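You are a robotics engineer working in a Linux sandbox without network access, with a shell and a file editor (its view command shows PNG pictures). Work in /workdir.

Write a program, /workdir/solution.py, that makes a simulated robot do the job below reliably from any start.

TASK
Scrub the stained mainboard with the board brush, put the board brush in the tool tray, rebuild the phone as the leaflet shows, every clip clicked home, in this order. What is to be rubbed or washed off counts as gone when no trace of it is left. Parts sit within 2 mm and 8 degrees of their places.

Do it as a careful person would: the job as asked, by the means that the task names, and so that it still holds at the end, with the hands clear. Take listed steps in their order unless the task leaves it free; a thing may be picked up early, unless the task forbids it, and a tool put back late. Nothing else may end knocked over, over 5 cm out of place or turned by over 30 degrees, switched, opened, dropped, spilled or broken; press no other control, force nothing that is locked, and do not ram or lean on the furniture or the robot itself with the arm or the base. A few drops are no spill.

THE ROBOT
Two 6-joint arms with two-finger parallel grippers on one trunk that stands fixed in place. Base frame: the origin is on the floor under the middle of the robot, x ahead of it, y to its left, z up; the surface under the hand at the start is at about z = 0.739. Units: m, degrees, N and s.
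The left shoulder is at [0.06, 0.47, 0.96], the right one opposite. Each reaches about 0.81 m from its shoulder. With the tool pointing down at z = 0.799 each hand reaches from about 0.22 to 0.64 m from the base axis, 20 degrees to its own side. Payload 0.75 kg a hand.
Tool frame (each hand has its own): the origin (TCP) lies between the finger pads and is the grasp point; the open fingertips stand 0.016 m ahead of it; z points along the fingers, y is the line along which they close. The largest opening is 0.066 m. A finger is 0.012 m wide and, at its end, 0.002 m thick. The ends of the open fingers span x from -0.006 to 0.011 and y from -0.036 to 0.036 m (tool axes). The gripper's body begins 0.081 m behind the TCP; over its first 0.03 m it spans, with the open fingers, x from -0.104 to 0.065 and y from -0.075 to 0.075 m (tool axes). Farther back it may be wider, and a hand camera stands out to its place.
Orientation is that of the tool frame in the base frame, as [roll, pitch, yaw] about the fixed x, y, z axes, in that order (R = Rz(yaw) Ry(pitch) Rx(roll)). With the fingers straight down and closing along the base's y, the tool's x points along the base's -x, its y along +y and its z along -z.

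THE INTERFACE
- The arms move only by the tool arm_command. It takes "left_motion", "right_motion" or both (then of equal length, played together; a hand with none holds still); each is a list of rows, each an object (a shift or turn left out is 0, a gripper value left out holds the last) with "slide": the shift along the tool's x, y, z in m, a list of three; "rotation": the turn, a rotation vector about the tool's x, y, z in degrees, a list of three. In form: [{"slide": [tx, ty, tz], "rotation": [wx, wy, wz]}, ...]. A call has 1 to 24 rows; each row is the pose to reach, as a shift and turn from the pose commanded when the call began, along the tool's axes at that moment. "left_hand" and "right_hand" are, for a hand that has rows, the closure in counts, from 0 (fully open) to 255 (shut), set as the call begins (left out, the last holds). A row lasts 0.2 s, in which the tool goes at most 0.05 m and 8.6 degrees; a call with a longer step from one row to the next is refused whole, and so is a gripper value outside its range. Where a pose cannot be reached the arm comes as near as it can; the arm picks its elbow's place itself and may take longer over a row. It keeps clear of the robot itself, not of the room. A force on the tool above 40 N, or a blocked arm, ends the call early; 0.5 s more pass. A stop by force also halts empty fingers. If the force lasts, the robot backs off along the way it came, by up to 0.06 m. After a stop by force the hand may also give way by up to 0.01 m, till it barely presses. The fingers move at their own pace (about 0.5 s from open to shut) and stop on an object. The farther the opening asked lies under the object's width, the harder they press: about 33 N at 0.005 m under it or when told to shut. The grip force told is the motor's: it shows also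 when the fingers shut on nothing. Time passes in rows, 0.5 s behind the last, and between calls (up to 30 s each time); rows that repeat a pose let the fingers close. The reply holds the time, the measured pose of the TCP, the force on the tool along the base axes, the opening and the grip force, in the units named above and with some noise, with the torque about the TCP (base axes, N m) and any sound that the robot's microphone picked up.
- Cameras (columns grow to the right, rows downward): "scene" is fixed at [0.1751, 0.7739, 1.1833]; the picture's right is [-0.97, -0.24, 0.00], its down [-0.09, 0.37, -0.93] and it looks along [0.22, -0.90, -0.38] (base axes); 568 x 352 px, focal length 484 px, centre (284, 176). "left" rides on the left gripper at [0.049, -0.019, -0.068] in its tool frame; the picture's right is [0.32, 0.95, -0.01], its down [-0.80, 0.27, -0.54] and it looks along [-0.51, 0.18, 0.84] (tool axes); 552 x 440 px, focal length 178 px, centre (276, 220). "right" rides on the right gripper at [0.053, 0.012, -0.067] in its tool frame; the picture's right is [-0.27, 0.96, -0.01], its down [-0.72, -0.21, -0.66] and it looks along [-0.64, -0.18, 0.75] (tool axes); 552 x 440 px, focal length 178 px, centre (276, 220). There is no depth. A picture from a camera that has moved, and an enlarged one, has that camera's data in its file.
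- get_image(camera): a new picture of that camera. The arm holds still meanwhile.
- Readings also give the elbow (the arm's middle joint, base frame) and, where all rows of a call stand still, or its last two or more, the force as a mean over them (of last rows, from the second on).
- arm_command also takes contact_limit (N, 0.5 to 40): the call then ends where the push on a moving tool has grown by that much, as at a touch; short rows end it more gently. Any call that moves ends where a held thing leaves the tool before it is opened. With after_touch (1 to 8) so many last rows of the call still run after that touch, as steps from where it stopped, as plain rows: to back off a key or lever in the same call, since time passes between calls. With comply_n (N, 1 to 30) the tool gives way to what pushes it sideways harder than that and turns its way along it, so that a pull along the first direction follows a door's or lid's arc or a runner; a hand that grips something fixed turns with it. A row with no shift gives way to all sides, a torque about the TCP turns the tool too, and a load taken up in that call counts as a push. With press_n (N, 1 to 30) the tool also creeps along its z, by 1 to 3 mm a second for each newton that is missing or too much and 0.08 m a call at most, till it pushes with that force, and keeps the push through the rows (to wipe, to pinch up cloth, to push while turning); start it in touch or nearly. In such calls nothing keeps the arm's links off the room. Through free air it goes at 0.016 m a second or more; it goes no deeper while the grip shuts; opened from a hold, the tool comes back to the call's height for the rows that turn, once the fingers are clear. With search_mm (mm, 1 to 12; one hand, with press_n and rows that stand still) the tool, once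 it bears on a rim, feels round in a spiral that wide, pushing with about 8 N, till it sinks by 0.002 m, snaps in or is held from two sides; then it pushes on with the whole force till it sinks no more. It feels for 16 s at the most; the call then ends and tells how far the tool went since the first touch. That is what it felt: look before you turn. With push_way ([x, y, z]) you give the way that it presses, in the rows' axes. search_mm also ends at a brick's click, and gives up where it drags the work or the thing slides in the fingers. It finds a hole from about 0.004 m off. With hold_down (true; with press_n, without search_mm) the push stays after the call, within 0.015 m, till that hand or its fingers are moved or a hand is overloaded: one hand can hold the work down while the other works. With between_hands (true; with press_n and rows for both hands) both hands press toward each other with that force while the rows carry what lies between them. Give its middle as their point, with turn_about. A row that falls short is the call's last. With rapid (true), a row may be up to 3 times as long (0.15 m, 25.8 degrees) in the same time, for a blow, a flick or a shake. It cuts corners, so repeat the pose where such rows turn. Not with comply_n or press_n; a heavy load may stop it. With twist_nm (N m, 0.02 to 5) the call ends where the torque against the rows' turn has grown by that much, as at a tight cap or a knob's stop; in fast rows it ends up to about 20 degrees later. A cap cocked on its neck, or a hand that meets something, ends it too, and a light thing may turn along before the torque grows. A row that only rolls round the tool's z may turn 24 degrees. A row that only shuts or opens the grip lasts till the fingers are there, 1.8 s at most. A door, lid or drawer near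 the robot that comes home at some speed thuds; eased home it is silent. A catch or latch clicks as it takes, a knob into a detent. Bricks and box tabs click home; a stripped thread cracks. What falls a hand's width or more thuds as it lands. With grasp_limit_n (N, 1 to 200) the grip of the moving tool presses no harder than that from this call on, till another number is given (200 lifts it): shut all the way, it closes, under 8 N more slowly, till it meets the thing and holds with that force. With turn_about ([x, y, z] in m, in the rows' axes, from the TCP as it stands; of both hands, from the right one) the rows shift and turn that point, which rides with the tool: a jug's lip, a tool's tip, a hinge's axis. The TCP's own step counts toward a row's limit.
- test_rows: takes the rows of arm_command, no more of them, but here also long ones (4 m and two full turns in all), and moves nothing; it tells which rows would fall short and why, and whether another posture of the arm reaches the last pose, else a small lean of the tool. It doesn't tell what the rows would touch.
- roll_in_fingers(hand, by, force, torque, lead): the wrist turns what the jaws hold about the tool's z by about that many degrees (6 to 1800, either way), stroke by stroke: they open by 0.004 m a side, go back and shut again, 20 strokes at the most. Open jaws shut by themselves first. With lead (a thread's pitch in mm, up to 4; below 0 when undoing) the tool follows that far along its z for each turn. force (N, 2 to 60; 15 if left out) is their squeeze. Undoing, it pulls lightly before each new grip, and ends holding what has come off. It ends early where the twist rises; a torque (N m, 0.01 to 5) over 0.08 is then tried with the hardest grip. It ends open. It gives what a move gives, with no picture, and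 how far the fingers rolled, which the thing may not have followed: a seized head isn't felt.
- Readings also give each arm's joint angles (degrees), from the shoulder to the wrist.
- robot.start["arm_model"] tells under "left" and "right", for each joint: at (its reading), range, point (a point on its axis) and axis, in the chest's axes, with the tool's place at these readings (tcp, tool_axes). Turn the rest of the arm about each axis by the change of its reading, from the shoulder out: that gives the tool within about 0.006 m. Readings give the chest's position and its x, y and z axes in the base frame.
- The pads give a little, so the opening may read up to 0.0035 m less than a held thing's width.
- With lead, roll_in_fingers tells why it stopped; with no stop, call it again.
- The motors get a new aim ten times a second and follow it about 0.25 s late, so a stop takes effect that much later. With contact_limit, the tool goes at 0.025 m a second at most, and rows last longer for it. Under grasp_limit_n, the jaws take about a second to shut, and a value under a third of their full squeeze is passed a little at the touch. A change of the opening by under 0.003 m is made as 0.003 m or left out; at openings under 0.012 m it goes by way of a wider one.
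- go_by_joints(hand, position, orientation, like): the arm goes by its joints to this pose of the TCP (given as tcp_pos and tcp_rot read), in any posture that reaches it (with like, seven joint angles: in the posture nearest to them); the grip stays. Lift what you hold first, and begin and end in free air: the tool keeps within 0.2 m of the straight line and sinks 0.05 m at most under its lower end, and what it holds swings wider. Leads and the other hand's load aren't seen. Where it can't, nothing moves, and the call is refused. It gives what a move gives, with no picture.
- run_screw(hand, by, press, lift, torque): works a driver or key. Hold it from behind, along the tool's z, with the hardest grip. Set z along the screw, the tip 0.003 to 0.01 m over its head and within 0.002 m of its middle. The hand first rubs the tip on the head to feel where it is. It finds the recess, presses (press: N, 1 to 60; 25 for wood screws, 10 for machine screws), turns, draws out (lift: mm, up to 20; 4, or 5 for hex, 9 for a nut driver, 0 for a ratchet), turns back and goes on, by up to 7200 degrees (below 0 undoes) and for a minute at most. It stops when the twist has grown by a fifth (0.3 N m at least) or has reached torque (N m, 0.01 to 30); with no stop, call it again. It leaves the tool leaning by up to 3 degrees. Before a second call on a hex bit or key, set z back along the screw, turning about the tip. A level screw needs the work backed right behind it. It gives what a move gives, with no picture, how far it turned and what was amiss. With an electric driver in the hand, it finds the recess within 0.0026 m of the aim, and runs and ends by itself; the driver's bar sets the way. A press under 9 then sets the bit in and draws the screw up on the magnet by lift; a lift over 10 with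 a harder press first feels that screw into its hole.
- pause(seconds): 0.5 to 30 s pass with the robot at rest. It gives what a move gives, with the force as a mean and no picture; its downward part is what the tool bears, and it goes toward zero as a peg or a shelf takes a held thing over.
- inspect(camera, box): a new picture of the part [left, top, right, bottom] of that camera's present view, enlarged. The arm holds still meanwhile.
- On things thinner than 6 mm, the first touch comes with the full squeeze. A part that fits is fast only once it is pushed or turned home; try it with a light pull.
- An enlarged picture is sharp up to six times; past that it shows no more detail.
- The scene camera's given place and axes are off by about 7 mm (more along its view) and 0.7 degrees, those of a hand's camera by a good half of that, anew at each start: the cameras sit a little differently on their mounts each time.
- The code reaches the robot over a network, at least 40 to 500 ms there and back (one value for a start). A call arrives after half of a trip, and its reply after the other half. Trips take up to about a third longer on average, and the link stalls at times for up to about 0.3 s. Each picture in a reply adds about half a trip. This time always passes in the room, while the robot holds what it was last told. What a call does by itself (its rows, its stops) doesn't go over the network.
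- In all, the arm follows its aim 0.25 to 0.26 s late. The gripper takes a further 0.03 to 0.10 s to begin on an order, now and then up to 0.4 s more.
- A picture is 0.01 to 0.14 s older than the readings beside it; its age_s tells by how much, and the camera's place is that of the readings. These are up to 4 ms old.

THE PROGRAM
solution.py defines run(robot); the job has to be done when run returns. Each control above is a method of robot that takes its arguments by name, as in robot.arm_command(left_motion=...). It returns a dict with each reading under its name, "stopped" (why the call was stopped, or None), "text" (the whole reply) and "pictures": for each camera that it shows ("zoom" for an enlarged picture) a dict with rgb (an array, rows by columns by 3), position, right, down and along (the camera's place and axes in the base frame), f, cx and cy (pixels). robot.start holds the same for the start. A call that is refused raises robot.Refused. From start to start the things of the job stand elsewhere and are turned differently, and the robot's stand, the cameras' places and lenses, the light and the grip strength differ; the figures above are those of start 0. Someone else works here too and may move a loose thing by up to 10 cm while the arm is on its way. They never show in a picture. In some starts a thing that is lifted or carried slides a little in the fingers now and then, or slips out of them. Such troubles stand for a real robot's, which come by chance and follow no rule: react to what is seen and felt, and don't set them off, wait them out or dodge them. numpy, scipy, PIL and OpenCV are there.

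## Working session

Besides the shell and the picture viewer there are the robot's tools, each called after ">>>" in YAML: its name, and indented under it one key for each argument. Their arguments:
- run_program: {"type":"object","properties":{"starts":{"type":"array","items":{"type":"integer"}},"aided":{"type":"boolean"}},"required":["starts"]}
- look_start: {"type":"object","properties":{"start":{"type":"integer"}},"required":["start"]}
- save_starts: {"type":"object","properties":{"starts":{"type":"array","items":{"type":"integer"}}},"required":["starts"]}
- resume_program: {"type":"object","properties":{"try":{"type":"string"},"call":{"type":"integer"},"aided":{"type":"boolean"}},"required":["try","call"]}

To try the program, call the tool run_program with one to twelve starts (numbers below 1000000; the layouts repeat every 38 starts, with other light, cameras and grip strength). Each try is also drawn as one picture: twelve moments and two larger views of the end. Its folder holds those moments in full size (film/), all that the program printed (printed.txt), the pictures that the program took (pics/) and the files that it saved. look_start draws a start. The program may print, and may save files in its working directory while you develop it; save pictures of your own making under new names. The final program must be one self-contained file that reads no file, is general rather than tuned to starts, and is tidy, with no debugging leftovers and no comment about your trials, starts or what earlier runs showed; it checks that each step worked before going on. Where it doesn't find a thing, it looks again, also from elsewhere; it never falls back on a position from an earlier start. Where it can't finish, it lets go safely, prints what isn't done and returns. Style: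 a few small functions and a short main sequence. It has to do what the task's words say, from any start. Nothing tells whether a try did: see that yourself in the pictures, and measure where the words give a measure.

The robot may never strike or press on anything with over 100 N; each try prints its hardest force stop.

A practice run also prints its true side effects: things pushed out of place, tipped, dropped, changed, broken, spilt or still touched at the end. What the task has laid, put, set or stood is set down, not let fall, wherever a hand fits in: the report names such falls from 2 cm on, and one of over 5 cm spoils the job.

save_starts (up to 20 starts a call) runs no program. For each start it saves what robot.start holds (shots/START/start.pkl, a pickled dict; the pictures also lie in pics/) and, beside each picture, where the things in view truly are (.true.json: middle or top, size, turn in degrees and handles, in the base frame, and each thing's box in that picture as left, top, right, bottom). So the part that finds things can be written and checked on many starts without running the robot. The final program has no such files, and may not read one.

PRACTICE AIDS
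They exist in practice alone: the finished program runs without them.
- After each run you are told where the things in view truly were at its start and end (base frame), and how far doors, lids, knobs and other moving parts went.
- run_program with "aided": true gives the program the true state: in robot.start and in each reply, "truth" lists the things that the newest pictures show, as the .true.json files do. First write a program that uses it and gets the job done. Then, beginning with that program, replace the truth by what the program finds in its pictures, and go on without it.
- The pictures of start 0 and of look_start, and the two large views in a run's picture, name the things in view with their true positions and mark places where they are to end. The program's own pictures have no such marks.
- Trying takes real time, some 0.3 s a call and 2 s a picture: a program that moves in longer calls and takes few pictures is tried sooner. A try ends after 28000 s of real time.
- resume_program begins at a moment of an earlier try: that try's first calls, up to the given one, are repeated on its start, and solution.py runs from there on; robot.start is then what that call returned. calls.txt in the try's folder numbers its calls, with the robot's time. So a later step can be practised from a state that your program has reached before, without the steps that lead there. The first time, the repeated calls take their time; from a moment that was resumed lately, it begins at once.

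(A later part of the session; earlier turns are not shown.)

```bash
cd /workdir; cat src/i_job.py; cat src/z_debug.py; cat x10.py; cat rs.sh mk.sh
```

```text
# ----------------------------------------------------------------- the job

TRIES = 8
MISHAPS = Trouble, ValueError, IndexError, cv2.error     # the last three come of pictures that show too little


def take(bench, item, goals):
    """Get an item that has been located into a hand that can bring it to one of the goals. Gives that carry."""
    for _ in range(10):
        item.sightings.append(item.pose[:2, 3])
        carry, direct = plan_leg(bench, item, goals)
        if carry.arm is None:
            raise Trouble(f"no arm can carry the {item.name} to its place")
        DEBUG.say("plan", item.name, carry.arm.side, "direct" if direct else "STOP", np.round(hand_angles(carry.start)),
                  np.round(hand_angles(carry.end)), carry.width, "cost %.1f" % carry.cost)
        bench.use(carry.arm)
        bench.watch = Watch(item, carry)
        if pick(item, carry) and direct:
            check_load(carry.arm)
            return carry
        if direct:
            raise Trouble(f"the {item.name} sits askew in the fingers")
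        set_down(carry.arm, carry.end, bench.belief.table)
        bench.locate(item)
    raise Trouble(f"the {item.name} does not come to lie the right way")


def recover(bench):
    """After a step that failed: get the working hand empty and into free air."""
    arm = bench.arm
    if arm is None:
        return
    item = arm.load
    if item and arm.opening > 2 and "left the tool" not in str(arm.reply["stopped"]):
        item.laid = False
        arm.rise(8)
        arm.swing(in_reach(arm, aloft(arm, arm.tool), 30))
        ends = bench.stops(item) @ inv(level(item.place)) @ arm.tool
        cost = effort(bench, ends)[bench.arms.index(arm)]
        for k in np.argsort(cost)[:np.isfinite(cost).sum()]:
            if route(arm, arm.tool, aloft(arm, ends[k])):
                return set_down(arm, ends[k], bench.belief.table)
    if item:
        arm.load = None
        bench.belief.put(item, raised(item.place, bench.belief.table + TRAY - item.foot), np.full(6, 10))
    arm.grip(min(66, arm.opening + 6))
    arm.rise(max(10, bench.belief.table + 60 - arm.tip[2]), pace=8)
    arm.swing(in_reach(arm, raised(arm.tool, 10), 30))


def persist(bench, step, *arguments):
    """Try a step till it works."""
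    for attempt in range(TRIES):
        try:
            if attempt:
                recover(bench)
            return step(bench, *arguments)
        except MISHAPS as trouble:
            DEBUG.trouble(trouble)
            if attempt == TRIES - 1:
                raise


def stains(arm, board, T):
    """Look at the board past the brush from two sides. Gives the points of it that are browner than its own colours."""
    points, grid = [], np.dstack(np.meshgrid(*2 * [np.arange(-33, 33, 0.5)]))
    labels = np.array([board.shape.label(grid + shift) for shift in disc(2)[::4]])
    arm.belief.loosen(board.slot, [1, 1, 0, 0, 0, 1])
    for side in (-30, 30):
        travel(arm, viewpoint(arm, T, apply(board.pose, BOARD_MIDDLE), side))
        if not look(arm, board, within=8, hiding=[arm.load]):
            continue
        image, shown = top_view(arm.view, board.seen @ pose(2.5 * Z), 33, 0.5)
        bare, metal = (shown & np.isin(labels, kinds).all(0) for kinds in ([1], [2, 3]))
        if bare.sum() > 3000 and metal.any():
            redness = image[bare, 0] / image[bare, 2]
            teal = np.median(image[bare][redness < np.percentile(redness, 33)], 0)
            brown = bare * (image @ unit(np.cross(teal, np.median(image[metal], 0)))) / norm(teal)
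            points.append(grid[percentile_filter(brown, 35, 7) > 0.02])
    DEBUG.say("stains", [len(p) for p in points])
    if not points:
        raise Trouble(f"the {board.name} is not where it was")
    return np.concatenate(points)


def scrub(bench, board):
    """Brush the board till no stain shows and then once more, and lay the brush back."""
    brush = bench.brush
    bench.locate(board)
    middle = apply(board.pose, BOARD_MIDDLE)
    yaw = heading(min((middle - shoulder for shoulder in SHOULDER.values()), key=norm))
    bench.locate(brush)
    carry = take(bench, brush, [pose(middle, yaw * Z) @ inv(BRISTLES)])
    for _ in range(6):
        left = stains(carry.arm, board, carry.end)
        spot = np.r_[np.mean([*left, BOARD_MIDDLE[:2]], 0), BOARD_MIDDLE[2]]
        rub(carry.arm, pose(apply(board.pose, spot), yaw * Z))
        if not len(left):
            return set_down(carry.arm, carry.start, bench.belief.table)
    raise Trouble(f"the stain does not come off the {board.name}")


def stow(bench, brush):
    """Put the brush in the tool tray."""
    brush.grips, brush.waist = HANDLE_GRIPS, 8
    tray, _ = bench.find_tool_tray()
    bench.locate(brush)
    carry = take(bench, brush, [tray @ pose(y * Y, yaw * Z) for y in (-5, 0, 5) for yaw in (0, 180)])
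    set_down(carry.arm, carry.end, tray[2, 3])
    tray, size = bench.find_tool_tray()
    bench.locate(brush)
    if (abs(apply(inv(tray) @ brush.pose, brush.shape.corners())) > [*size / 2, 8]).any():
        raise Trouble(f"the {brush.name} does not lie in the tool tray")


def lay_finger_on(bench, part):
    """Touch a part in the phone. Gives how much higher it feels than it will be when it is home."""
    arm, T, opening = plan_touch(bench, part)
    aim = tied(T, bench.phone)
    examine(bench.use(arm), bench.phone, T, [part], spare=2)
    height = touch(arm, aim(), opening)
    DEBUG.say("touch", arm.side, arm.tip - apply(aim(), TIP), "height %.2f" % height)
    return height


def settle(bench, part):
    """Slide a part that lies about its seat into it and press it, till it looks right and has clicked or lies low."""
    radius, pressed, slips = part.shape.radius, False, 0
    for attempt in range(9):
        clicked = part.clip and bench.clicks > part.clicks_before
        if clicked and not part.thin:
            return
        error = misfit(bench.arm, bench.phone, part)
        if error is None or slips == 2:
            part.laid = clicked
            raise Trouble(f"the {part.name} is not at its seat")
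        askew = max(norm(error[:2]) / 1.15, norm(error[3:5]) / (2 + 60 / radius), abs(error[5]) / 4)
        if clicked and askew < 1.5 + 0.1 * attempt:
            return
        if askew > 3 + radius / 8:
            break
        height = lay_finger_on(bench, part)
        arm, home = bench.arm, not part.clip and max(askew, height / (0.45 + radius / 100)) < 1 + attempt / 12
        if height < -1.5:
            home, slips = False, slips + 1
        elif not home and (askew > 1 or pressed and (norm(error[:2]) > 0.5 or not part.clip)):
            way = part.pose[:3, :2] @ (np.radians([error[4], -error[3]]) * radius / 2 - error[:2])
            arm.drag(unit(way * [1, 1, 0]) * (norm(error[:2]) + (0 if part.thin and part.clip else 0.7)), -error[5])
            pressed = False
        elif not home:
            press(arm, 30 if part.clip else 20 if part.small else 10)
            pressed = True
        arm.rise(12, pace=5)
        if home:
            return
    part.stuck = not (part.clip and bench.clicks > part.clicks_before)
    raise Trouble(f"the {part.name} does not go home")


def install(bench, part):
    """Put a part in the phone. One that lies about its seat already is only taken out if it is stuck there."""
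    phone = bench.phone
    phone.shape = Shape(JIG_TOP * part.broad + bench.fitted)
    if part.clicks_before is None:
        part.clicks_before = bench.clicks
    if not part.laid:
        bench.locate(part)
    if part.stuck or not part.laid:
        part.stuck = False
        carry = take(bench, part, [phone.pose @ T for T in part.ways_in])
        lay_in(carry.arm, phone, part.ways_in[carry.goal])
    settle(bench, part)
    part.loose = False
    bench.fitted += moved(part.shape.prisms, part.nearest_seat(inv(phone.pose) @ part.pose))


def steps(bench):
    """The job, as what each step is called, its function and what that is about."""
    board = next(part for part in bench.parts if "mainboard" in part.name)
    return ([("looking over the bench", Bench.get_bearings), (f"scrubbing the {board.name}", scrub, board),
             (f"putting away the {bench.brush.name}", stow, bench.brush)]
            + [(f"fitting the {part.name}", install, part) for part in bench.parts])


def run(robot):
    bench = Bench(robot)
    to_do = steps(bench)
    try:
        while to_do:
            persist(bench, *to_do[0][1:])
            to_do.pop(0)
        print("The job is done.")
    except (Lost, *MISHAPS) as mishap:
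        print(f"Giving up, as {mishap}. Not done: {', '.join(step[0] for step in to_do)}.")
    with suppress(*MISHAPS):
        persist(bench, recover)
        bench.use(None)


import pickle, time, re, os
np.set_printoptions(precision=2, suppress=True, linewidth=200)


def draw_fit(view, shape, T, T0=None, size=300, label=''):
    P = shape.edges(inv(T)[:3, 3])[0]
    C = apply(T, P); P = P[view.clear(C)]; C = apply(T, P)
    best = None
    for f, c, im in view.pictures:
        u = C[:, :2] / C[:, 2:] * f + c
        ok = ((u > 0) & (u < im.shape[1::-1])).all(1)
        if best is None or ok.sum() * f > best[0]: best = (ok.sum() * f, f, c, im, u[ok])
    _, f, c, im, u = best
    lo, hi = (u.min(0), u.max(0)) if len(u) else (np.zeros(2), np.array(im.shape[1::-1]))
    w = min(max((hi - lo).max() * 1.15 + 40, 60), 552); k = size / w; o = (lo + hi) / 2 - w / 2
    out = cv2.warpAffine(np.uint8(255 * ((im[..., ::-1] - 12).clip(0, 255) / 255) ** .75), np.c_[np.eye(2) * k, -o * k], (size, size), flags=cv2.INTER_CUBIC)
    for TT, col, st in ((T0, (0, 0, 255), 4), (T, (0, 255, 0), 1)):
        if TT is None: continue
        C = apply(TT, P[::st])
        for x, y in np.round((C[:, :2] / C[:, 2:] * f + c - o) * k).astype(int):
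            if 0 <= x < size and 0 <= y < size: out[y, x] = col
    cv2.putText(out, label, (2, 11), 0, .38, (0, 0, 0), 3); cv2.putText(out, label, (2, 11), 0, .38, (0, 255, 255), 1)
    return out


class DEBUG:
    n = 0; npic = 0; calls = 0; log = None; txt = None

    @classmethod
    def keep(c, *a):
        if c.log is None or c.log.tell() > 3.5e7: c.log = open('log%05d.pkl' % c.npic, 'wb')
        pickle.dump(a, c.log); c.log.flush()

    @classmethod
    def say(c, *a):
        if c.txt is None: c.txt = open('log.txt', 'w')
        print('[%d %ds]' % (c.calls, getattr(c, 'time', 0)), *a, file=c.txt, flush=True)

    @classmethod
    def trouble(c, t):
        import traceback
        c.say('TROUBLE', t if isinstance(t, Trouble) else traceback.format_exc()[-700:])

    @classmethod
    def picture(c, arm, p):
        c.npic += 1
        arm.view.ids = getattr(arm.view, 'ids', []) + [c.npic]
        c.keep('pic', c.npic, p['f'], p['cx'], p['cy'], cv2.imencode('.jpg', p['rgb'][..., ::-1], [cv2.IMWRITE_JPEG_QUALITY, 95])[1], arm.side, arm.q, arm.eye, arm.mount, arm.opening, arm.belief.table, arm.belief.state[arm.slot])

    @classmethod
    def fit(c, arm, view, thing, T, S, move, quality, surprise):
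        c.n += 1
        c.say('  fit', c.n, 'pic', c.npic, arm.side[0], thing.name, 'held' if thing.hand else '', 'q %.2f s %.1f' % (quality, surprise), move, 'sd', np.sqrt(np.diag(S)))
        im = draw_fit(view, thing.shape, T @ nudge(move), T, label='%d %s q%.2f s%.1f' % (c.n, thing.name, quality, surprise))
        c.keep('fit', c.n, thing.name, view.ids, view.screens, T, S, move, quality, surprise, cv2.imencode('.png', im)[1], arm.side, arm.q, bool(thing.hand))

    @classmethod
    def guess(c, thing, likeness, qualities, T):
        c.guesses = getattr(c, 'guesses', [])[-20:] + [(round(float(likeness), 2), np.array(qualities), round(tilt(T)), T[:3, 3])]

    @classmethod
    def scan(c, scan, arm):
        c.keep('scan', c.calls, arm.view.ids, arm.view.screens, arm.eye, scan.plane, scan.half)

    @classmethod
    def room(c, image, room):
        im = np.uint8((image[..., ::-1] - 12).clip(0, 255)); im[room <= 0, 1] //= 2; im[room > 25, 0] = 255
        cv2.imwrite('room%d.png' % c.calls, im.transpose(1, 0, 2)[::-1, ::-1])

    @classmethod
    def watch(c, w, after):
        t = c.truth.get(w.item.name)
        c.keep('watch', c.calls, w.item.name, [(v.ids, v.screens, e) for v, e in (w.before, after)], w.ends, w.origin, t)

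    @classmethod
    def changes(c, then, now, change, merit, peaks):
        im = [np.uint8((np.exp(a[..., ::-1]) - 12).clip(0, 255)) for a in (then, now)] + [np.uint8(np.dstack([(change * 500).clip(0, 255)] * 3))]
        order = peaks[np.argsort(-merit[tuple(peaks.T)])][:5]
        for k, (y, x) in enumerate(order): cv2.putText(im[2], '%d %.2f' % (k, merit[y, x]), (int(x) + 8, int(y)), 0, .45, (0, 255, 255))
        cv2.imwrite('change%d.png' % c.calls, np.hstack(im)); c.say('CHANGES', merit[tuple(order.T)] * 100)

    @classmethod
    def tpose(c, n):
        t = c.truth[n]; return pose(np.r_[t['centre'][:2], t['foot_top_z'][0]] * 1000, t['yaw'] * Z)

    @classmethod
    def rel(c, n):
        if n not in c.truth: return ()
        return np.round(as_vector(inv(c.tpose('phone frame')) @ c.tpose(n))[[0, 1, 2, 5]], 1), 'tilt', c.truth[n]['tilt']

    @classmethod
    def inspected(c, bench, item, point, height, found):
        c.n += 1; t = c.truth.get(item.name); score, T, roll, sights = found; item.shape = item.sides[roll]
        c.say('INSPECT', c.n, item.name + (' roll %d' % roll if roll else ''), 'h%d' % height, 'score %.2f' % score, 'like', len(sights), np.round(T[:3, 3] - bench.belief.table * Z, 1), 'off %.0f' % norm((T[:3, 3] - point)[:2]), 'tilt %.0f yaw %.0f' % (tilt(T), heading(T[:, 0])),
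              *(('true', np.round(np.array(t['centre'][:2]) * 1000), t['tilt'], t['yaw']) if t else ()))
        im = [draw_fit(v, item.shape, inv(e) @ T, None, 150, '%d %s %.2f' % (c.n, item.name[:12], score)) for v, e in sights]
        im += [0 * im[0]] * (4 - len(im)); im = np.vstack([np.hstack(im[:2]), np.hstack(im[2:])])
        c.keep('fit', c.n, item.name, [v.ids for v, e in sights], [v.screens for v, e in sights], [e for v, e in sights], point, T, score, 0, cv2.imencode('.png', im)[1], bench.arm.side, bench.arm.q, 'inspect', t, c.truth.get('phone frame'), bench.phone.pose, bench.belief.table)

    @classmethod
    def misfit(c, arm, part, seat, sights, quality, T, colour=0):
        c.n += 1
        c.say('MISFIT', c.n, part.name, 'q %.2f c %.2f' % (quality, colour), np.round(as_vector(inv(pose(seat[:3, 3])) @ T @ inv(seat) @ pose(seat[:3, 3])), 1), *c.rel(part.name))
        im = [draw_fit(v, part.shape, inv(e) @ T, inv(e) @ seat, 150, '%d %s %.2f' % (c.n, part.name[:12], quality)) for v, e in sights]
        im = np.vstack([np.hstack(im[:2]), np.hstack([im[2], 0 * im[2]])])
        c.keep('fit', c.n, part.name, [v.ids for v, e in sights], [v.screens for v, e in sights], [e for v, e in sights], seat, T, quality, 0, cv2.imencode('.png', im)[1], arm.side, arm.q, 'misfit')

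    @classmethod
    def move(c, arm):
        r = arm.reply
        c.keep('move', c.calls, arm.side, arm.command, arm.q, arm.force, arm.tool, r['time_s'], r[arm.side + '_moment'], arm.opening, arm.squeeze); c.time = r['time_s']
        extra = [l for l in r['text'].split('\n') if not re.match(r'(time_s|left_|right_|chest|stops so far|left joints allow|right joints allow)', l) and l.strip()]
        if r['stopped'] or extra: c.say('  TEXT', extra)

    @classmethod
    def steer(c, arm, attempt, miss, n):
        if attempt == 0: c.trail = []
        u = spin(heading(arm.tip - SHOULDER[arm.side]) * Z)[:3, :3]
        e = np.r_[miss[:3 * n].reshape(-1, 3).mean(0) @ u, miss[3 * n:] @ u]
        c.trail.append((e, arm.q.copy(), arm.command.copy()))

    @classmethod
    def steered(c, arm):
        c.keep('steer', c.calls, c.trail)
        c.say('  steer', len(c.trail) - 1, 'from', c.trail[0][0], 'to', c.trail[-1][0], 'q', np.round(arm.q))

    @classmethod
    def wrap(c, robot):
        class W:
            start = robot.start; Refused = robot.Refused
            def __getattr__(s, name):
                def f(**k):
                    if getattr(c, 'time', 0) > getattr(c, 'cap', 4800): raise KeyError('TIME CAP')
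                    r = getattr(robot, name)(**k); c.calls += 1
                    if 'truth' in r: c.truth.update({t['name']: t for t in r['truth']})
                    return r
                return f
        c.truth = {t['name']: t for t in robot.start.get('truth', [])}
        return W()

    @classmethod
    def checkpoint(c, state, label):
        def enc(o, seen):
            if type(o).__name__ == 'W': return ('robot',)
            if isinstance(o, Shape): return ('shape', o.prisms)
            if isinstance(o, View): return ('view', [(f, m, np.float16(i)) for f, m, i in o.pictures if f > 5000 and label[0] == "0"])
            if isinstance(o, (list, tuple)): return ('list' if isinstance(o, list) else 'tuple', [enc(x, seen) for x in o])
            if isinstance(o, dict): return ('dict', [(enc(k, seen), enc(x, seen)) for k, x in o.items() if k not in ('pictures', 'truth')])
            if type(o).__name__ in globals() and hasattr(o, '__dict__'):
                if id(o) in seen: return ('ref', id(o))
                seen.add(id(o)); return ('obj', id(o), type(o).__name__, enc(o.__dict__, seen))
            return ('val', o)
        pickle.dump((enc(state, set()), c.calls, c.n, c.npic, c.truth), open('ck%d.pkl' % c.calls, 'wb'))
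        c.say('CHECKPOINT', label)

    @classmethod
    def restore(c, robot, path):
        objs = {}
        def dec(e):
            k = e[0]
            if k == 'robot': return robot
            if k == 'shape': return Shape(e[1])
            if k == 'view':
                v = View(); v.pictures = [(f, m, np.float32(i)) for f, m, i in (e[1] if len(e) > 1 else [])]; return v
            if k in ('list', 'tuple'): return (list if k == 'list' else tuple)([dec(x) for x in e[1]])
            if k == 'dict': return {dec(a): dec(b) for a, b in e[1]}
            if k == 'ref': return objs[e[1]]
            if k == 'obj':
                o = objs[e[1]] = object.__new__(globals()[e[2]]); o.__dict__.update(dec(e[3])); return o
            return e[1]
        e, c.calls, c.n, c.npic, c.truth = pickle.load(open(path, 'rb'))
        return dec(e)

import traceback,glob
def resumed(robot):
    """the checkpoint whose arms stand like the robot's now"""
    for f in sorted(glob.glob('/workdir/runs/%s/ck*.pkl'%RES)):
        if f.endswith('ck%d.pkl'%CALL): return DEBUG.restore(robot,f)
def refresh(b):
    b.belief.lasting=[0,*b.arms[0].slot,*b.arms[1].slot]
    new=phone_parts()
    for p,n in zip(b.parts,new):
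        for k,v in n.__dict__.items():
            if k not in ('pose','hand','slot','clutter','misses'): setattr(p,k,v)
def main(robot):
    if robot.start['time_s']>1: b,k0=resumed(robot);refresh(b)
    else: b,k0=Bench(robot),0;b.get_bearings()
    steps=[(scrub,b.parts[5]),(stow,b.brush)]+[(install,p) for p in b.parts]
    for k,(f,p) in list(enumerate(steps))[k0:]:
        DEBUG.checkpoint((b,k),'%d %s cpu %d'%(k,p.name,time.process_time()))
        if k>LAST: return
        try: persist(b,f,p)
        except (Lost,*MISHAPS) as e: say("FAILED",p.name,e);recover(b)
    b.use(None);DEBUG.checkpoint((b,99),'end')
    for p in b.parts: say('END',p.name,*DEBUG.rel(p.name),'want',p.seats[0][:3,3])
def run(robot):
    try: main(DEBUG.wrap(robot))
    except Exception: say(traceback.format_exc()[-900:])
#!/bin/bash
# rs.sh TRY CALL LAST [extra.py]: build solution.py that resumes from that checkpoint
echo "RES,CALL,LAST='$1',$2,${3:-99}" > /tmp/res.py; /workdir/mk.sh x_common.py /tmp/res.py x10.py $4 $5
#!/bin/bash
# usage: mk.sh experiment.py
cd /workdir; cat src/a_math.py src/b_shapes.py src/c_vision.py src/d_parts.py src/e_arm.py src/f_plan.py src/g_hand.py src/h_bench.py src/i_job.py src/z_debug.py "$@" > solution.py; python3 -c "import solution"
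```

```bash
cd /workdir; cat src/c_vision.py
```

```text
# ------------------------------------------------------------------ seeing

SHORT = 25      # the radius up to which a thing can come to rest on its edge


def camera_pose(picture):
    T = pose(np.array(picture["position"]) * 1000)
    T[:3, :3] = Rotation.from_matrix(np.stack([picture[axis] for axis in ("right", "down", "along")], 1)).as_matrix()
    return T


class View:
    """Pictures that one camera took without moving. Points are in the camera's axes."""

    def __init__(self):
        self.pictures, self.screens = [], []

    def add(self, picture):
        image = cv2.GaussianBlur(np.float32(picture["rgb"]), (0, 0), 0.7) + 12
        self.pictures.append((picture["f"], np.array([picture["cx"], picture["cy"]]) - 0.5, image))
        self.pictures.sort(key=lambda p: -p[0])

    def screen_off(self, bodies, keep=False):
        """Leave out what lies behind these convex bodies."""
        self.screens = self.screens if keep else []
        for corners in bodies:
            corners = np.c_[corners[:, :2], corners[:, 2].clip(3)]
            hull = corners[cv2.convexHull(np.float32(corners[:, :2] / corners[:, 2:]), returnPoints=False)[:, 0]]
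            self.screens.append(unit(np.cross(np.roll(hull, -1, 0), hull)))

    def flattened(self, plane, half, cell):
        """A view with just a square of a plane in it, as an eye far over it would see that; and this eye's pose."""
        image, shown = top_view(self, plane, half, cell)
        view, far = View(), 1e4
        view.pictures = [(far / cell, np.full(2, (len(image) - 1) / 2), np.where(shown[..., None], image, np.nan)[::-1].copy())]
        return view, plane @ pose(far * Z, 180 * X)

    def clear(self, points, margin=0.5):
        free = points[:, 2] > 10
        for normals in self.screens:
            free &= (points @ normals.T).max(1) > margin
        return free

    def sample(self, points):
        """The colours at rows of points, each row from the sharpest picture that holds it, and its focal length."""
        rays = points[..., :2] / np.maximum(points[..., 2:], 1)
        colours, focal = np.full(points.shape, 12, np.float32), np.zeros(len(points))
        for f, centre, image in self.pictures:
            pixels = np.float32(rays * f + centre)
            inside = (focal == 0) & ((pixels > 1) & (pixels < np.array(image.shape[1::-1]) - 2)).all((1, 2))
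            if inside.any():
                colours[inside], focal[inside] = cv2.remap(image, pixels[inside], None, cv2.INTER_LINEAR), f
        return colours, focal


class Edges:
    """How well the pictures show each edge point of a shape, at steps across the edge."""

    def __init__(self, view, edges, T, reach, step):
        points, ways, change = (part[view.clear(apply(T, edges[0]))] for part in edges)
        seen, along = apply(T, points), ways @ T[:3, :3].T
        across = unit(np.cross(seen, along))
        self.step, self.offsets = step, step * np.arange(-round(reach / step), round(reach / step) + 1)
        line = seen[:, None] + across[:, None] * self.offsets[:, None]
        colours, focal = view.sample(np.concatenate([line + s * along[:, None] for s in (-.3, 0, .3)], 1))
        ok = focal > 0
        colours = colours[ok].reshape(-1, 3, len(self.offsets), 3).mean(1)
        slope = 3 * gaussian_filter1d(colours, 1.2, axis=1, order=1, mode="nearest")
        self.pixel = seen[ok, 2] / focal[ok]
        contrast = slope / colours * np.maximum(1, self.pixel / step)[:, None, None]
        expected = np.nan_to_num(change[ok])[:, None]
        fitting = np.where(norm(expected, axis=2) > 0.5, (1.5 * (unit(contrast) * unit(expected)).sum(2) + .3).clip(0, 1), 1)
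        power = (contrast ** 2).sum(2)
        self.score, self.strength = fitting * power / (power + 0.2 ** 2), fitting * norm(slope, axis=2)
        self.weight = np.where(norm(change[ok], axis=1) < 0.3, 0.3, 1)
        self.points, across = points[ok], across[ok] @ T[:3, :3]
        self.slopes = np.c_[across, np.radians(np.cross(self.points, across))]

    def nearest(self, spread):
        """The offset of the likeliest edge at each point, and its score."""
        m, rows = self.strength, np.arange(len(self.strength))
        peak = np.pad((m[:, 1:-1] > m[:, :-2]) & (m[:, 1:-1] >= m[:, 2:]), ((0, 0), (1, 1)))
        merit = peak * self.score * np.sqrt(m) * np.exp(-0.5 * (self.offsets / spread) ** 2)
        k = merit.argmax(1).clip(1, len(self.offsets) - 2)
        a, b, c = m[rows, k - 1], m[rows, k], m[rows, k + 1]
        return (self.offsets[k] + self.step * (0.5 * (a - c) / (a - 2 * b + c - 1e-9)).clip(-1, 1),
                (peak * self.score)[rows, k])

    def best_move(self, covariance):
        """A random search, within the prior, for the small motion that puts most points on edges."""
        random, root = np.random.default_rng(0), np.linalg.cholesky(covariance)
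        some = np.arange(0, len(self.score), len(self.score) // 300 + 1)
        slopes = self.slopes[some] @ root / self.step
        typical = np.sqrt((slopes ** 2).sum(1).mean())
        best = np.zeros((1, 6))
        for spread in (1.3, 0.6, 0.3, 0.15):
            score = gaussian_filter1d(self.score[some], max(0.5, typical * spread / 5), axis=1) * self.weight[some, None]
            tries = np.r_[best, best[np.arange(1200) % len(best)] + spread * random.normal(size=(1200, 6))]
            k = (tries @ slopes.T + len(self.offsets) / 2).astype(int).clip(0, len(self.offsets) - 1)
            merit = score[np.arange(len(some)), k].mean(1) - 0.002 * (tries ** 2).sum(1)
            best = tries[np.argsort(-merit)[:12]]
        return root @ best[0]


def refine(view, shape, T, prior, move, search):
    """Improve the motion from T to a shape in a view, first searching within a covariance.

    Gives the share of the edges found, the motion, its information matrix and a narrower covariance to search.
    """
    start = T @ nudge(move)
    visible = shape.edges(inv(start)[:3, 3])
    edges = Edges(view, visible, start, 1, 1)
    if len(edges.pixel) < 12:
        return 0.0, move, np.zeros((6, 6)), None
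    fine = max(0.12, np.percentile(edges.pixel, 25))
    spread = edges.slopes.T @ edges.slopes / len(edges.slopes)
    doubt = np.sqrt(np.trace(spread @ search))
    edges = Edges(view, visible, start, 3.5 * doubt + 3 * fine, max(fine, doubt / 12))
    if len(edges.pixel):
        move = as_vector(nudge(move) @ nudge(edges.best_move(search)))
    for reach in (max(6 * fine, doubt / 2), 5 * fine, 4 * fine, 3.5 * fine):
        edges = Edges(view, visible, T @ nudge(move), reach + fine, max(0.7 * fine, reach / 10))
        offset, score = edges.nearest(reach / 1.5)
        noise = np.hypot(0.07, 0.3 * edges.pixel) * np.sqrt(5 / shape.step)
        step = np.zeros(6)
        for _ in range(4):
            found = score / (1 + ((offset - edges.slopes @ step) / (reach / 2)) ** 2) ** 2
            weighted = edges.slopes.T * (found * edges.weight / noise ** 2)
            step = np.linalg.solve(weighted @ edges.slopes + prior, weighted @ offset - prior @ move)
        move = as_vector(nudge(move) @ nudge(step))
    narrower = inv(prior + spread / (doubt / 4.5) ** 2) if doubt > 0.6 else None
    return found @ edges.weight / max(edges.weight.sum(), 10), move, weighted @ edges.slopes, narrower


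def fit(view, shape, T, covariance, hint=None):
    """Match a shape near the pose T, or near a hinted pose that tells its bearing and turn."""
    prior, search, best = inv(covariance), covariance, (-1, np.zeros(6))
    if hint is not None:
        ray, told = unit(inv(T)[:3, :3] @ hint[:3, 3]), np.diag([0, 0, 0, 0, 0, 0.1])
        told[:3, :3] = (np.eye(3) - np.outer(ray, ray)) / shape.step ** 2
        search = inv(prior + told)
        best = -1, search @ told @ as_vector(inv(T) @ hint)
    while search is not None:
        *result, search = refine(view, shape, T, prior, best[1], search)
        best = max(best, result, key=first)
    return best


def top_view(view, plane, half, cell):
    """A square of a plane as seen from straight above, and where the pictures show it."""
    steps = np.arange(-round(half / cell), round(half / cell)) * cell
    steps = (steps[:, None] + cell * np.array([.25, .75])).ravel()
    points = np.float32(plane[:3, 3] + steps[:, None] * plane[:3, 0] + steps[:, None, None] * plane[:3, 1])
    rays = points[..., :2] / np.maximum(points[..., 2:], 1)
    image, shown = np.ones(points.shape, np.float32), np.zeros(points.shape[:2], bool)
    for f, centre, picture in view.pictures[::-1]:
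        pixels = np.float32(rays * f + centre)
        layer = cv2.remap(picture, pixels, None, cv2.INTER_LINEAR, borderValue=np.nan)
        inside = np.isfinite(layer[..., 0])
        if (inside & shown).any():
            layer *= image[inside & shown].mean(0) / layer[inside & shown].mean(0)
        image[inside], shown = layer[inside], shown | inside
    shown &= view.clear(points.reshape(-1, 3), 2).reshape(shown.shape)
    image, shown = (cv2.resize(np.float32(a), None, fx=.5, fy=.5, interpolation=cv2.INTER_AREA) for a in (image, shown))
    return image, cv2.erode(shown, np.ones((5, 5))) > 0.9


def features(image):
    """Per pixel: the direction of the edge there, and its signed steps in brightness and in two colour differences."""
    mix = np.float32([[.58, 1.4, -.8], [.58, 0, 1.6], [.58, -1.4, -.8]])
    tone = np.log(cv2.GaussianBlur(image, (0, 0), 0.6)) @ mix
    gx, gy = cv2.Sobel(tone, -1, 1, 0) / 4, cv2.Sobel(tone, -1, 0, 1) / 4
    scale = 1 / np.sqrt((gx ** 2 + gy ** 2).sum(2, keepdims=True) + 0.3 ** 2)
    gx, gy = gx * scale, gy * scale
    return np.dstack([(gx ** 2 - gy ** 2).sum(2), 2 * (gx * gy).sum(2), gx, gy])


class Survey:
    """Searches a square of a plane for shapes that lie flat in it."""

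    def __init__(self, view, plane, half, cell, shade=None):
        self.plane, self.cell = plane, cell
        self.image, self.shown = top_view(view, plane, half, cell)
        self.size = cv2.getOptimalDFTSize(len(self.image))
        ground = np.median(np.r_[self.image[self.shown], [[100] * 3]], 0)
        self.background = shade * ground if shade else min(TRAY_WHITE, 1.3 * ground.mean())
        seen = features(self.image) * self.shown[..., None]
        self.spectra = [self.spectrum(a) for a in (seen, (seen ** 2).sum(2), np.float32(self.shown))]

    @classmethod
    def near(cls, view, plane, shape, within):
        """A survey just large enough to find a shape within so many mm of the plane's origin."""
        return cls(view, plane, shape.radius + 5 * shape.step + within, shape.step)

    def spectrum(self, a):
        return fft.rfft2(a, (self.size, self.size), axes=(0, 1))

    def find(self, shape, yaws, count=1, attitude=np.eye(4)):
        """The best places of a shape, as (likeness, pose before the camera)."""
        drawing = shape.drawing(self.cell, self.background, attitude)
        n, best, turn = len(drawing), -1, 0
        span = len(self.image) - n + 1
        for yaw in yaws:
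            turned = cv2.warpAffine(drawing, cv2.getRotationMatrix2D(((n - 1) / 2,) * 2, -float(yaw), 1), (n, n),
                                    borderMode=cv2.BORDER_REPLICATE)
            model, area = features(turned[..., :3]), cv2.dilate(turned[..., 3], np.ones((7, 7)))
            power = (model ** 2).sum(2)
            products = [a * self.spectrum(b).conj() for a, b in zip(self.spectra, (model, area, power))]
            common, seen, shown = (fft.irfft2(p, (self.size, self.size))[:span, :span]
                                   for p in (products[0].sum(2), *products[1:]))
            likeness = 2 * common / (seen + np.maximum(shown, 0.7 * power.sum()))
            best, turn = np.maximum(best, likeness), np.where(likeness > best, yaw, turn)
        places = []
        for _ in range(count):
            row, column = np.unravel_index(best.argmax(), best.shape)
            x, y = (np.array([column, row]) + (1 - span) / 2) * self.cell
            T = pose([x, y, 0], turn[row, column] * Z) @ attitude
            places.append((best[row, column], self.plane @ T @ pose(-shape.face * Z)))
            best = np.where(np.hypot(*(np.indices(best.shape).T - [row, column]).T) < n / 4, -1, best)
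        return places

    def spots(self, count):
        """Places, as poses before the camera, where something small stands out from even ground."""
        def around(image, ring):
            return np.array([np.roll(image, np.round(shift / self.cell).astype(int), (0, 1)) for shift in ring])
        tone = np.log(self.image)
        ring = around(tone, disc(24)[::2])
        ground = np.median(ring, 0)
        inner, outer = (norm(a - ground, axis=3).clip(0, 0.6) for a in (around(tone, [*disc(3)[2::8], *disc(7)[::4]]), ring))
        rough, line = np.sort(outer, 0)[:12].mean(0), np.minimum(outer[:8], outer[8:]).max(0)
        merit = np.float32((inner.mean(0) - 2 * rough - line / 2) * around(self.shown, disc(20)[::4]).all(0))
        peaks = np.argwhere((merit == cv2.dilate(merit, np.ones((9, 9)))) & (merit > 0.08))
        peaks = peaks[np.argsort(-merit[tuple(peaks.T)])[:count]]
        return [self.plane @ pose([x, y, 0]) for y, x in (peaks + (1 - len(merit)) / 2) * self.cell]


def facing(point, eye):
    """The plane through a point that lies square to an eye's view of it."""
    ray = unit(eye[:3, 3] - point)
    return pose(point, np.degrees(np.arccos(ray[2])) * unit(np.cross(Z, ray)))


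def guesses(thing, view, eye, point, within):
    """For each way that a thing may lie: how like it something near the point looks, and its pose in the room."""
    flat, square_on = (Survey.near(view, inv(eye) @ plane, thing.shape, within) for plane in (pose(point), facing(point, eye)))
    found = [(flat if tilt(attitude) % 180 == 0 else square_on).find(thing.shape, yaws, 1, attitude)[0]
             for attitude, yaws in thing.lies()]
    return [(likeness, eye @ T) for likeness, T in found]


def resemblance(shape, sights, T):
    """How like a shape at the pose T some sights look."""
    planes = [facing(apply(T, shape.face * Z), eye) for _, eye in sights]
    return np.mean([Survey.near(view, inv(eye) @ plane, shape, 1.5).find(shape, [0], 1, spin(as_vector(inv(plane) @ T)[3:]))[0][0]
                    for (view, eye), plane in zip(sights, planes)])


def size_noise(T, share):
    """The covariance of a pose before the camera that comes of misjudging a thing's size by this share."""
    ray = np.r_[share * inv(T)[:3, 3], 0, 0, 0]
    return np.outer(ray, ray)


def triangulate(shape, sights, T, depth, doubt):
    """Fit a shape near the pose T in several sights. Gives the share of its edges found, and its pose."""
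    ray = np.r_[depth * unit((inv(T) @ sights[0][1])[:3, 3]), 0, 0, 0]
    P, qualities = np.diag(doubt) ** 2, []
    for view, eye in 2 * sights:
        P = P + (0.4 if len(sights) < 4 else 0.7) ** 2 * np.eye(6) + np.outer(ray, ray) * (len(qualities) < 2)
        S = P + size_noise(inv(eye) @ T, 0.016) + 0.3 ** 2 * np.eye(6)
        quality, move, information = fit(view, shape, inv(eye) @ T, S)
        T, P = T @ nudge(P @ np.linalg.solve(S, move)), P - P @ information @ inv(np.eye(6) + S @ information) @ P
        qualities.append(quality)
    return np.prod(qualities[len(sights):]) ** (1 / len(sights)), T


def off_colour(shape, sights, T):
    """How far the colours that some sights show on a shape at the pose T are from its own."""
    points, misses = np.concatenate(np.linspace(shape.hull, shape.hull.mean(0), 5)[1:]), [[0]]
    for view, eye in sights:
        seen = apply(inv(eye) @ T, points)
        labels, sides, _ = shape.cast((inv(T) @ eye)[:3, 3], points)
        colours, focal = view.sample(seen[:, None])
        own = shape.colours[labels]
        miss, vivid = np.log(colours[:, 0]) - own, np.ptp(own, axis=1)
        light, hue = abs(miss.mean(1) + 0.3 * sides) - 0.7 - vivid / 2, np.ptp(miss, axis=1) - 0.3 - vivid / 2
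        misses.append(np.nan_to_num(np.maximum(light, hue).clip(0, 0.5))[(labels > 0) & (focal > 0) & view.clear(seen)])
    return np.median(np.concatenate(misses))


def recognise(thing, sights, point, within, unlikely):
    """A score for the pose near the point that explains pairs of sights best, and that pose.

    A sight is a view and its eye; the function unlikely tells what else speaks against a pose.
    """
    def judge(likeness, order, T, depth):
        quality, T = triangulate(shape, order, T, depth, np.r_[.7, .7, .7, [10, 10, 6] / (1 + thing.roughness[3:])])
        DEBUG.guess(thing, likeness, quality, T)
        if shape.radius < SHORT:
            edge_on = np.mean([max(0, 1 - 2 * abs(unit((inv(T) @ eye)[:3, 3])[2])) for _, eye in sights])
            likeness = (0.7 * resemblance(shape, sights, T) + 0.3 * quality - thing.small * off_colour(shape, sights, T)
                        - 0.5 * thing.thin * edge_on + 0.1 * (tilt(T) < 20))
        return likeness + quality - unlikely(apply(T, shape.hull)), T

    def evidence(result):
        score, T = result
        shown, usual = (len(shape.edges(eye)[0]) for eye in ((inv(T) @ sights[0][1])[:3, 3], np.array([20, 30, 150])))
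        return score - 0.3 * max(0, 1 - shown / usual)

    shape, found = thing.shape, []
    for k in range(0, len(sights), 2):
        eyes = np.array([eye[:3, 3] for _, eye in sights[k:k + 2]])
        for pair in zip(*(guesses(thing, *sight, point, within) for sight in sights[k:k + 2])):
            rays = [apply(T, shape.face * Z) for _, T in pair] - eyes
            stretch, gap = np.linalg.lstsq(rays.T * [1, -1], eyes[1] - eyes[0], rcond=None)[:2]
            cross = gap.sum() < 2.5 ** 2 and abs(stretch - 1).max() < 0.25
            found += [(likeness, [sights[i ^ (k + n)] for i in range(len(sights))], pose(cross * (stretch[n] - 1) * rays[n]) @ T,
                       3.5 if cross else 8) for n, (likeness, T) in enumerate(pair)]
    found.sort(key=lambda guess: (round(tilt(guess[2])) % 180 > 0, -guess[0]))
    best = max((judge(*guess) for guess in found[:1 + 4 * len(sights)]), key=evidence)
    turns = [yaw * Z for yaw in range(0, 90, 15) if thing.fold == 4]
    turns += [12 * way * axis for axis in (X, Y) for way in (-1, 1) if shape.radius < SHORT and 15 < tilt(best[1]) < 165]
    for turn in turns:
        best = max(best, judge(0, sights, best[1] @ spin(turn), 2), key=first)
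    return best


def changes(before, after, plane, half, radius):
    """Points of a square of a plane at which two sights of it differ by something of this radius, the plainest first."""
    (then, shown_then), (now, shown) = (top_view(view, inv(eye) @ plane, half, 1) for view, eye in (before, after))
    then, now, near = np.log(then), np.log(now), np.ones((3, 3))
    now -= np.median((now - then)[shown & shown_then], 0)
    change = np.max([np.maximum(a - cv2.dilate(b, near), cv2.erode(b, near) - a) for a, b in ((now, then), (then, now))], (0, 3))
    merit = cv2.GaussianBlur((change.clip(0.08, 0.4) - 0.08) * (shown & shown_then), (0, 0), radius / 2.5)
    peaks = np.argwhere((merit == cv2.dilate(merit, np.ones(2 * [int(2 * radius)]))) & (merit > 0.01))
    DEBUG.changes(then, now, change, merit, peaks)
    return [apply(plane, [x, y, 0]) for y, x in peaks[np.argsort(-merit[tuple(peaks.T)])] + (1 - len(merit)) / 2]


class Clutter:
    """Where two sights show edges around a thing, which the fingers had better keep away from."""
    CELL = 0.8

    def __init__(self, thing, sights):
        plane, maps = pose([*thing.middle[:2], thing.foot + 6]), []
        for view, eye in sights:
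            view.screen_off([apply(inv(eye) @ thing.pose, thing.shape.hull)], keep=True)
            image, shown = top_view(view, inv(eye) @ plane, thing.shape.radius + 28, self.CELL)
            maps.append((features(image)[..., 2:] ** 2).sum(2) ** 2 * shown)
        self.frame, self.map = inv(plane) @ thing.pose, cv2.GaussianBlur(np.mean(maps, 0), (0, 0), 2)

    def __call__(self, points):
        cells = (apply(self.frame, points) / self.CELL + len(self.map) / 2).astype(int).clip(0, len(self.map) - 1)
        return self.map[cells[:, 1], cells[:, 0]].mean()


class Thing:
    """Something whose pose is tracked: in the room, or in the tool's axes while a hand holds it.

    fold tells in how many turns about its z it looks the same, roughness how far off its shape can make it seem,
    loose whether it may lie on another face, and seen where it last was before a camera.
    """
    roughness, loose, seen = np.zeros(6), False, None

    def __init__(self, name, shape, fold=1):
        self.name, self.shape, self.fold, self.pose, self.hand, self.slot = name, shape, fold, None, None, None

    @property
    def place(self):
        return self.hand.tool @ self.pose if self.hand else self.pose

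    @property
    def middle(self):
        return apply(self.place, self.shape.face * Z)

    @property
    def foot(self):
        return apply(self.place, self.shape.hull)[:, 2].min()

    def lies(self, coarse=1):
        """Attitudes and turns to search it in: upright; if it is loose, upside down; if also short, all between."""
        step, size = coarse * np.clip(130 / self.shape.radius, 3, 15), self.shape.radius if self.loose else np.inf
        return ([(spin(lean * X), np.arange(0, 360 / self.fold, step)) for lean in (0, 180)[:1 + (size < 50)]]
                + [(spin(lean * X) @ spin(side * Z), np.arange(0, 360, step)) for lean in (28, 55, 90, 125, 152)
                   for side in np.arange(0, 360 / self.fold, 45 if self.fold == 4 else 90) if size < SHORT])


class Belief:
    """A Kalman filter over the arms' errors, the height of the table and the poses of things."""
    # per arm: six joint offsets, three bends under weight, a shift of the shoulder and the camera's seat
    ARM_DOUBT = np.array([.7, 1.5, 2, 2.5, 2.5, 2, .7, 1.2, .4, 2, 2, 2, 2.7, 2.7, 5.5, .35, .35, .35])
    ARM_DRIFT = np.array([0, 0, 0, .04, .04, .04, 0, 0, 0, .25, .25, .25, 0, 0, 0, 0, 0, 0])
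    READING = np.diag([.1, .1, .1, .04, .04, .04]) ** 2

    def __init__(self, table):
        self.state, self.covariance, self.things = np.array([table], float), np.array([[12.0 ** 2]]), []
        self.lasting = [0]      # what only views of the phone and of the fingers may change

    @property
    def table(self):
        return self.state[0]

    def reserve(self, count):
        self.state, self.covariance = np.pad(self.state, (0, count)), np.pad(self.covariance, (0, count))
        return np.arange(len(self.state))[-count:]

    def loosen(self, slot, doubt):
        self.covariance[slot, slot] += np.square(doubt)

    def put(self, thing, T, doubt, hand=None):
        """Start a thing afresh. In the room, the doubt of its height counts from the table."""
        if thing.slot is None:
            thing.slot = self.reserve(6)
            self.things.append(thing)
        thing.pose, thing.hand, P = T, hand, self.covariance
        P[thing.slot], P[:, thing.slot] = 0, 0
        if hand is None:
            P[thing.slot[:3]] = np.outer(T[2, :3], P[0])
            P[:, thing.slot[:3]] = np.outer(P[:, 0], T[2, :3])
        self.loosen(thing.slot, doubt)

    def expect(self, arm, thing):
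        """The thing's pose before the arm's camera, how that depends on the state, and its covariance."""
        T = inv(arm.mount if thing.hand is arm else arm.eye) @ thing.pose
        H = np.zeros((6, len(self.state)))
        H[:, thing.slot], H[:, arm.slot[12:]] = np.eye(6), -adjoint(inv(T))
        noise = 1e-2 * self.READING
        if thing.hand is not arm:
            from_tool = adjoint(inv(arm.mount @ T))
            H[:, arm.slot[:12]] = -from_tool @ arm.sensitivity()
            noise = from_tool @ self.READING @ from_tool.T
        noise = noise + np.diag(thing.roughness) ** 2 + size_noise(T, 0.001 + 0.28 / thing.shape.radius)
        return T, H, H @ self.covariance @ H.T + noise

    def observe(self, arm, view, thing, least=0.35, hints=(None,)):
        """Match a thing in a view and learn from it if it is there. Gives the share of its edges found, or 0."""
        T, H, S = self.expect(arm, thing)
        quality, move, information = max((fit(view, thing.shape, T, S, hint) for hint in hints), key=first)
        surprise = np.sqrt(move @ inv(S) @ move)
        DEBUG.fit(arm, view, thing, T, S, move, quality, surprise)
        if quality < least or surprise > 7:
            return 0
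        thing.seen = T @ nudge(move)
        self.update(H, S, move, information, self.lasting if isinstance(thing, Item) else [])
        return quality

    def feel(self, arm, thing, higher):
        """Learn from a touch of the fingertips that a thing lies so much higher than it was thought to."""
        H, height = np.zeros((1, len(self.state))), thing.pose[2, 3] + higher
        H[0, thing.slot[:3]], H[0, arm.slot[:12]] = thing.pose[2, :3], -arm.tool[2, :3] @ arm.sensitivity()[:3]
        self.update(H, H @ self.covariance @ H.T + 0.1 ** 2, [higher], np.array([[1e4]]), self.lasting)
        thing.pose[2, 3] = height

    def update(self, H, S, move, information, frozen):
        PH = self.covariance @ H.T
        change, gain = PH @ np.linalg.solve(S, move), PH @ information @ inv(np.eye(len(S)) + S @ information) @ PH.T
        change[frozen] = gain[np.ix_(frozen, frozen)] = 0
        self.covariance -= gain
        self.covariance = (self.covariance + self.covariance.T) / 2 + np.diag(0.02 * change) ** 2
        self.state += change
        for thing in self.things:
            thing.pose = thing.pose @ nudge(change[thing.slot])
```

```bash
cd /workdir; cat src/a_math.py | head -130; cat ed.py; cat x_common.py; grep -n "coin\|fingerprint\|shield\|bezel\|POST\|TRAY\|JIG =\|FLOOR" src/b_shapes.py | cut -c1-260
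```

```text
from collections import namedtuple
from contextlib import suppress
from itertools import product
from operator import itemgetter

import cv2
import numpy as np
from numpy.linalg import inv, norm
from scipy import fft
from scipy.ndimage import gaussian_filter1d, percentile_filter
from scipy.spatial.transform import Rotation

# ---------------------------------------------------------------- geometry
# Lengths are in mm, angles in degrees, poses are 4 x 4 matrices.

X, Y, Z = np.eye(3)
first = itemgetter(0)


def pose(shift=(0, 0, 0), turn=(0, 0, 0)):
    """The pose with this origin and this rotation vector."""
    T = np.eye(4)
    T[:3, :3] = cv2.Rodrigues(np.radians(np.array(turn, float)))[0]
    T[:3, 3] = shift
    return T


def spin(turn):
    return pose(turn=turn)


def nudge(x):
    return pose(x[:3], x[3:6])


def as_vector(T):
    """Origin and rotation vector of a pose; the inverse of nudge."""
    R = T[:3, :3]
    w = np.array([R[2, 1] - R[1, 2], R[0, 2] - R[2, 0], R[1, 0] - R[0, 1]]) / 2
    if np.trace(R) < 0:
        return np.r_[T[:3, 3], Rotation.from_matrix(R).as_rotvec(degrees=True)]
    angle = np.arctan2(norm(w), (np.trace(R) - 1) / 2)
    return np.concatenate([T[:3, 3], np.degrees(w / np.sinc(angle / np.pi))])


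def apply(T, points):
    return np.asarray(points) @ T[:3, :3].T + T[:3, 3]


def unit(v):
    return v / np.maximum(norm(v, axis=-1, keepdims=True), 1e-9)


def heading(v):
    return np.degrees(np.arctan2(v[1], v[0]))


def wrap(angle, period=360):
    return (angle + period / 2) % period - period / 2


def tilt(T):
    return np.degrees(np.arccos(np.clip(T[2, 2], -1, 1)))


def level(T):
    """The same pose with its z upright."""
    return pose(T[:3, 3], heading(T[:, 0]) * Z)


def raised(T, height):
    return pose(height * Z) @ T


def between(A, B, t):
    """The pose at the fraction t of the straight way from A to B."""
    return A @ nudge(t * as_vector(inv(A) @ B))


def adjoint(T):
    """Turns a small motion in the axes of T into the same motion in the outer axes."""
    A = np.zeros((6, 6))
    A[:3, :3] = A[3:, 3:] = T[:3, :3]
    A[:3, 3:] = np.radians(np.cross(T[:3, 3], T[:3, :3].T).T)
    return A


# -------------------------------------------------------------- kinematics

SHOULDER = {"left": np.array([60., 470, 960]), "right": np.array([60., -470, 960])}
MIRROR = {"left": np.array([-1, 1, 1, -1, 1, -1]), "right": np.ones(6)}
AXES = np.array([Z, Y, Y, X, Y, X])
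HAND_LENGTH, CROOK = 199.75, 59.55
LINKS = [pose(), pose([CROOK, 0, 300], -90 * Y), pose(300 * X), pose(), pose(), pose(HAND_LENGTH * X, 90 * Y)]


def chain(side, q):
    """The frames of the six joints and of the tool."""
    frames = [pose(SHOULDER[side])]
    for angle, axis, link in zip(q * MIRROR[side], AXES, LINKS):
        frames.append(frames[-1] @ spin(angle * axis) @ link)
    return frames


def forward(side, q):
    return chain(side, q)[-1]


def jacobian(side, q):
    """The tool's motion, in its own axes, for one degree of each joint."""
    frames = np.array(chain(side, q))
    frames = inv(frames[-1]) @ frames[:-1]
    axes = np.einsum("jab,jb->ja", frames[:, :3, :3], AXES * MIRROR[side][:, None])
    return np.c_[np.radians(np.cross(frames[:, :3, 3], axes)), axes].T


def inverse(side, T):
    """The joint angles for a tool pose, or for many, with the elbow up and the wrist bent down."""
    upper, crook = np.hypot(300, CROOK), np.arctan2(CROOK, 300)
    x, y, z = np.moveaxis(T[..., :3, 3] - HAND_LENGTH * T[..., :3, 2] - SHOULDER[side], -1, 0)
    span, waist = np.sqrt(x * x + y * y + z * z), np.arctan2(y, x)
    lift = np.arccos(z / span) - np.arccos(np.minimum(1, (span ** 2 + CROOK ** 2) / (2 * upper * span))) - crook
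    elbow = np.arccos(np.clip((span ** 2 - upper ** 2 - 300 ** 2) / (600 * upper), -1, 1)) + crook
    x, y, z = np.moveaxis(T[..., :3, :3], (-2, -1), (0, 1))
    x, y = x * np.cos(waist) + y * np.sin(waist), y * np.cos(waist) - x * np.sin(waist)
    x, z = x * np.sin(lift + elbow) + z * np.cos(lift + elbow), z * np.sin(lift + elbow) - x * np.cos(lift + elbow)
    bends = np.arctan2(y[2], -z[2]), np.arccos(np.clip(x[2], -1, 1)), np.arctan2(x[1], -x[0])
    return np.degrees(np.stack([waist, lift, elbow, *bends], -1)) * MIRROR[side]
def sub(f,a,b,n=1):
    f='/workdir/src/'+f.replace('.py','')+'.py' if '/' not in f else f
    s=open(f).read()
    assert s.count(a)>=1,('missing',f,a[:60])
    assert n==0 or s.count(a)==n,('count',s.count(a),f,a[:60])
    open(f,'w').write(s.replace(a,b))
def cut(f,a,b,new):
    """replace from the start of a up to (not including) b; b=None -> to the end"""
    f='/workdir/src/'+f.replace('.py','')+'.py' if '/' not in f else f
    s=open(f).read();assert s.count(a)==1,('count',s.count(a),a[:60]);i=s.index(a);j=len(s) if b is None else s.index(b,i+1)
    open(f,'w').write(s[:i]+new+s[j:])

say=DEBUG.say
def tpose(n):
    t=DEBUG.truth[n];return pose(np.r_[t['centre'][:2],t['foot_top_z'][0]]*1000,t['yaw']*Z)
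def rel(n):
    t=DEBUG.truth[n];return np.round(as_vector(inv(tpose('phone frame'))@tpose(n))[[0,1,2,5]],1),'tilt',t['tilt'],'h',round(1000*(t['foot_top_z'][1]-t['foot_top_z'][0]))
162:BLACK, DARK, GREY, PLATE, TRAY_WHITE, WHITE = 25, 48, 130, 170, 215, 245
165:FLOOR = 3.4         # the inside of the frame, over the top of the jig
166:JIG, POST, TRAY = 20.0, 13.0, 4.0   # heights over the table
173:    [(box(147, 65, radius=3.5), None, FLOOR, GREY), ([box(152, 70, radius=6), box(147, 65, radius=3.5)], None, 8.8, DARK),
174:     (rect(-52, -32, -22, 6), None, FLOOR + .02, ORANGE),
175:     (rect(-20, 46, -19, -9), None, FLOOR + .02, WHITE), (rect(-20, 46, 17, 27), None, FLOOR + .02, WHITE)]
176:    + [([box(length + 2, width + 2, x, y), box(length, width, x, y)], FLOOR, FLOOR + 1.8, 35)
179:    + [(rect(*rib), FLOOR, FLOOR + 2.4, 35)
195:    "coin motor": capped(disc(9.68), 3.55, None, disc(7.5), BLUE),
210:    "board shield": [
214:    "fingerprint sensor": capped(disc(11.4), 1.7, None, disc(10.05), BLUE),
217:    "camera bezel": [(box(33.95, 19, radius=4), 0.2, 1.65, DARK)]
```

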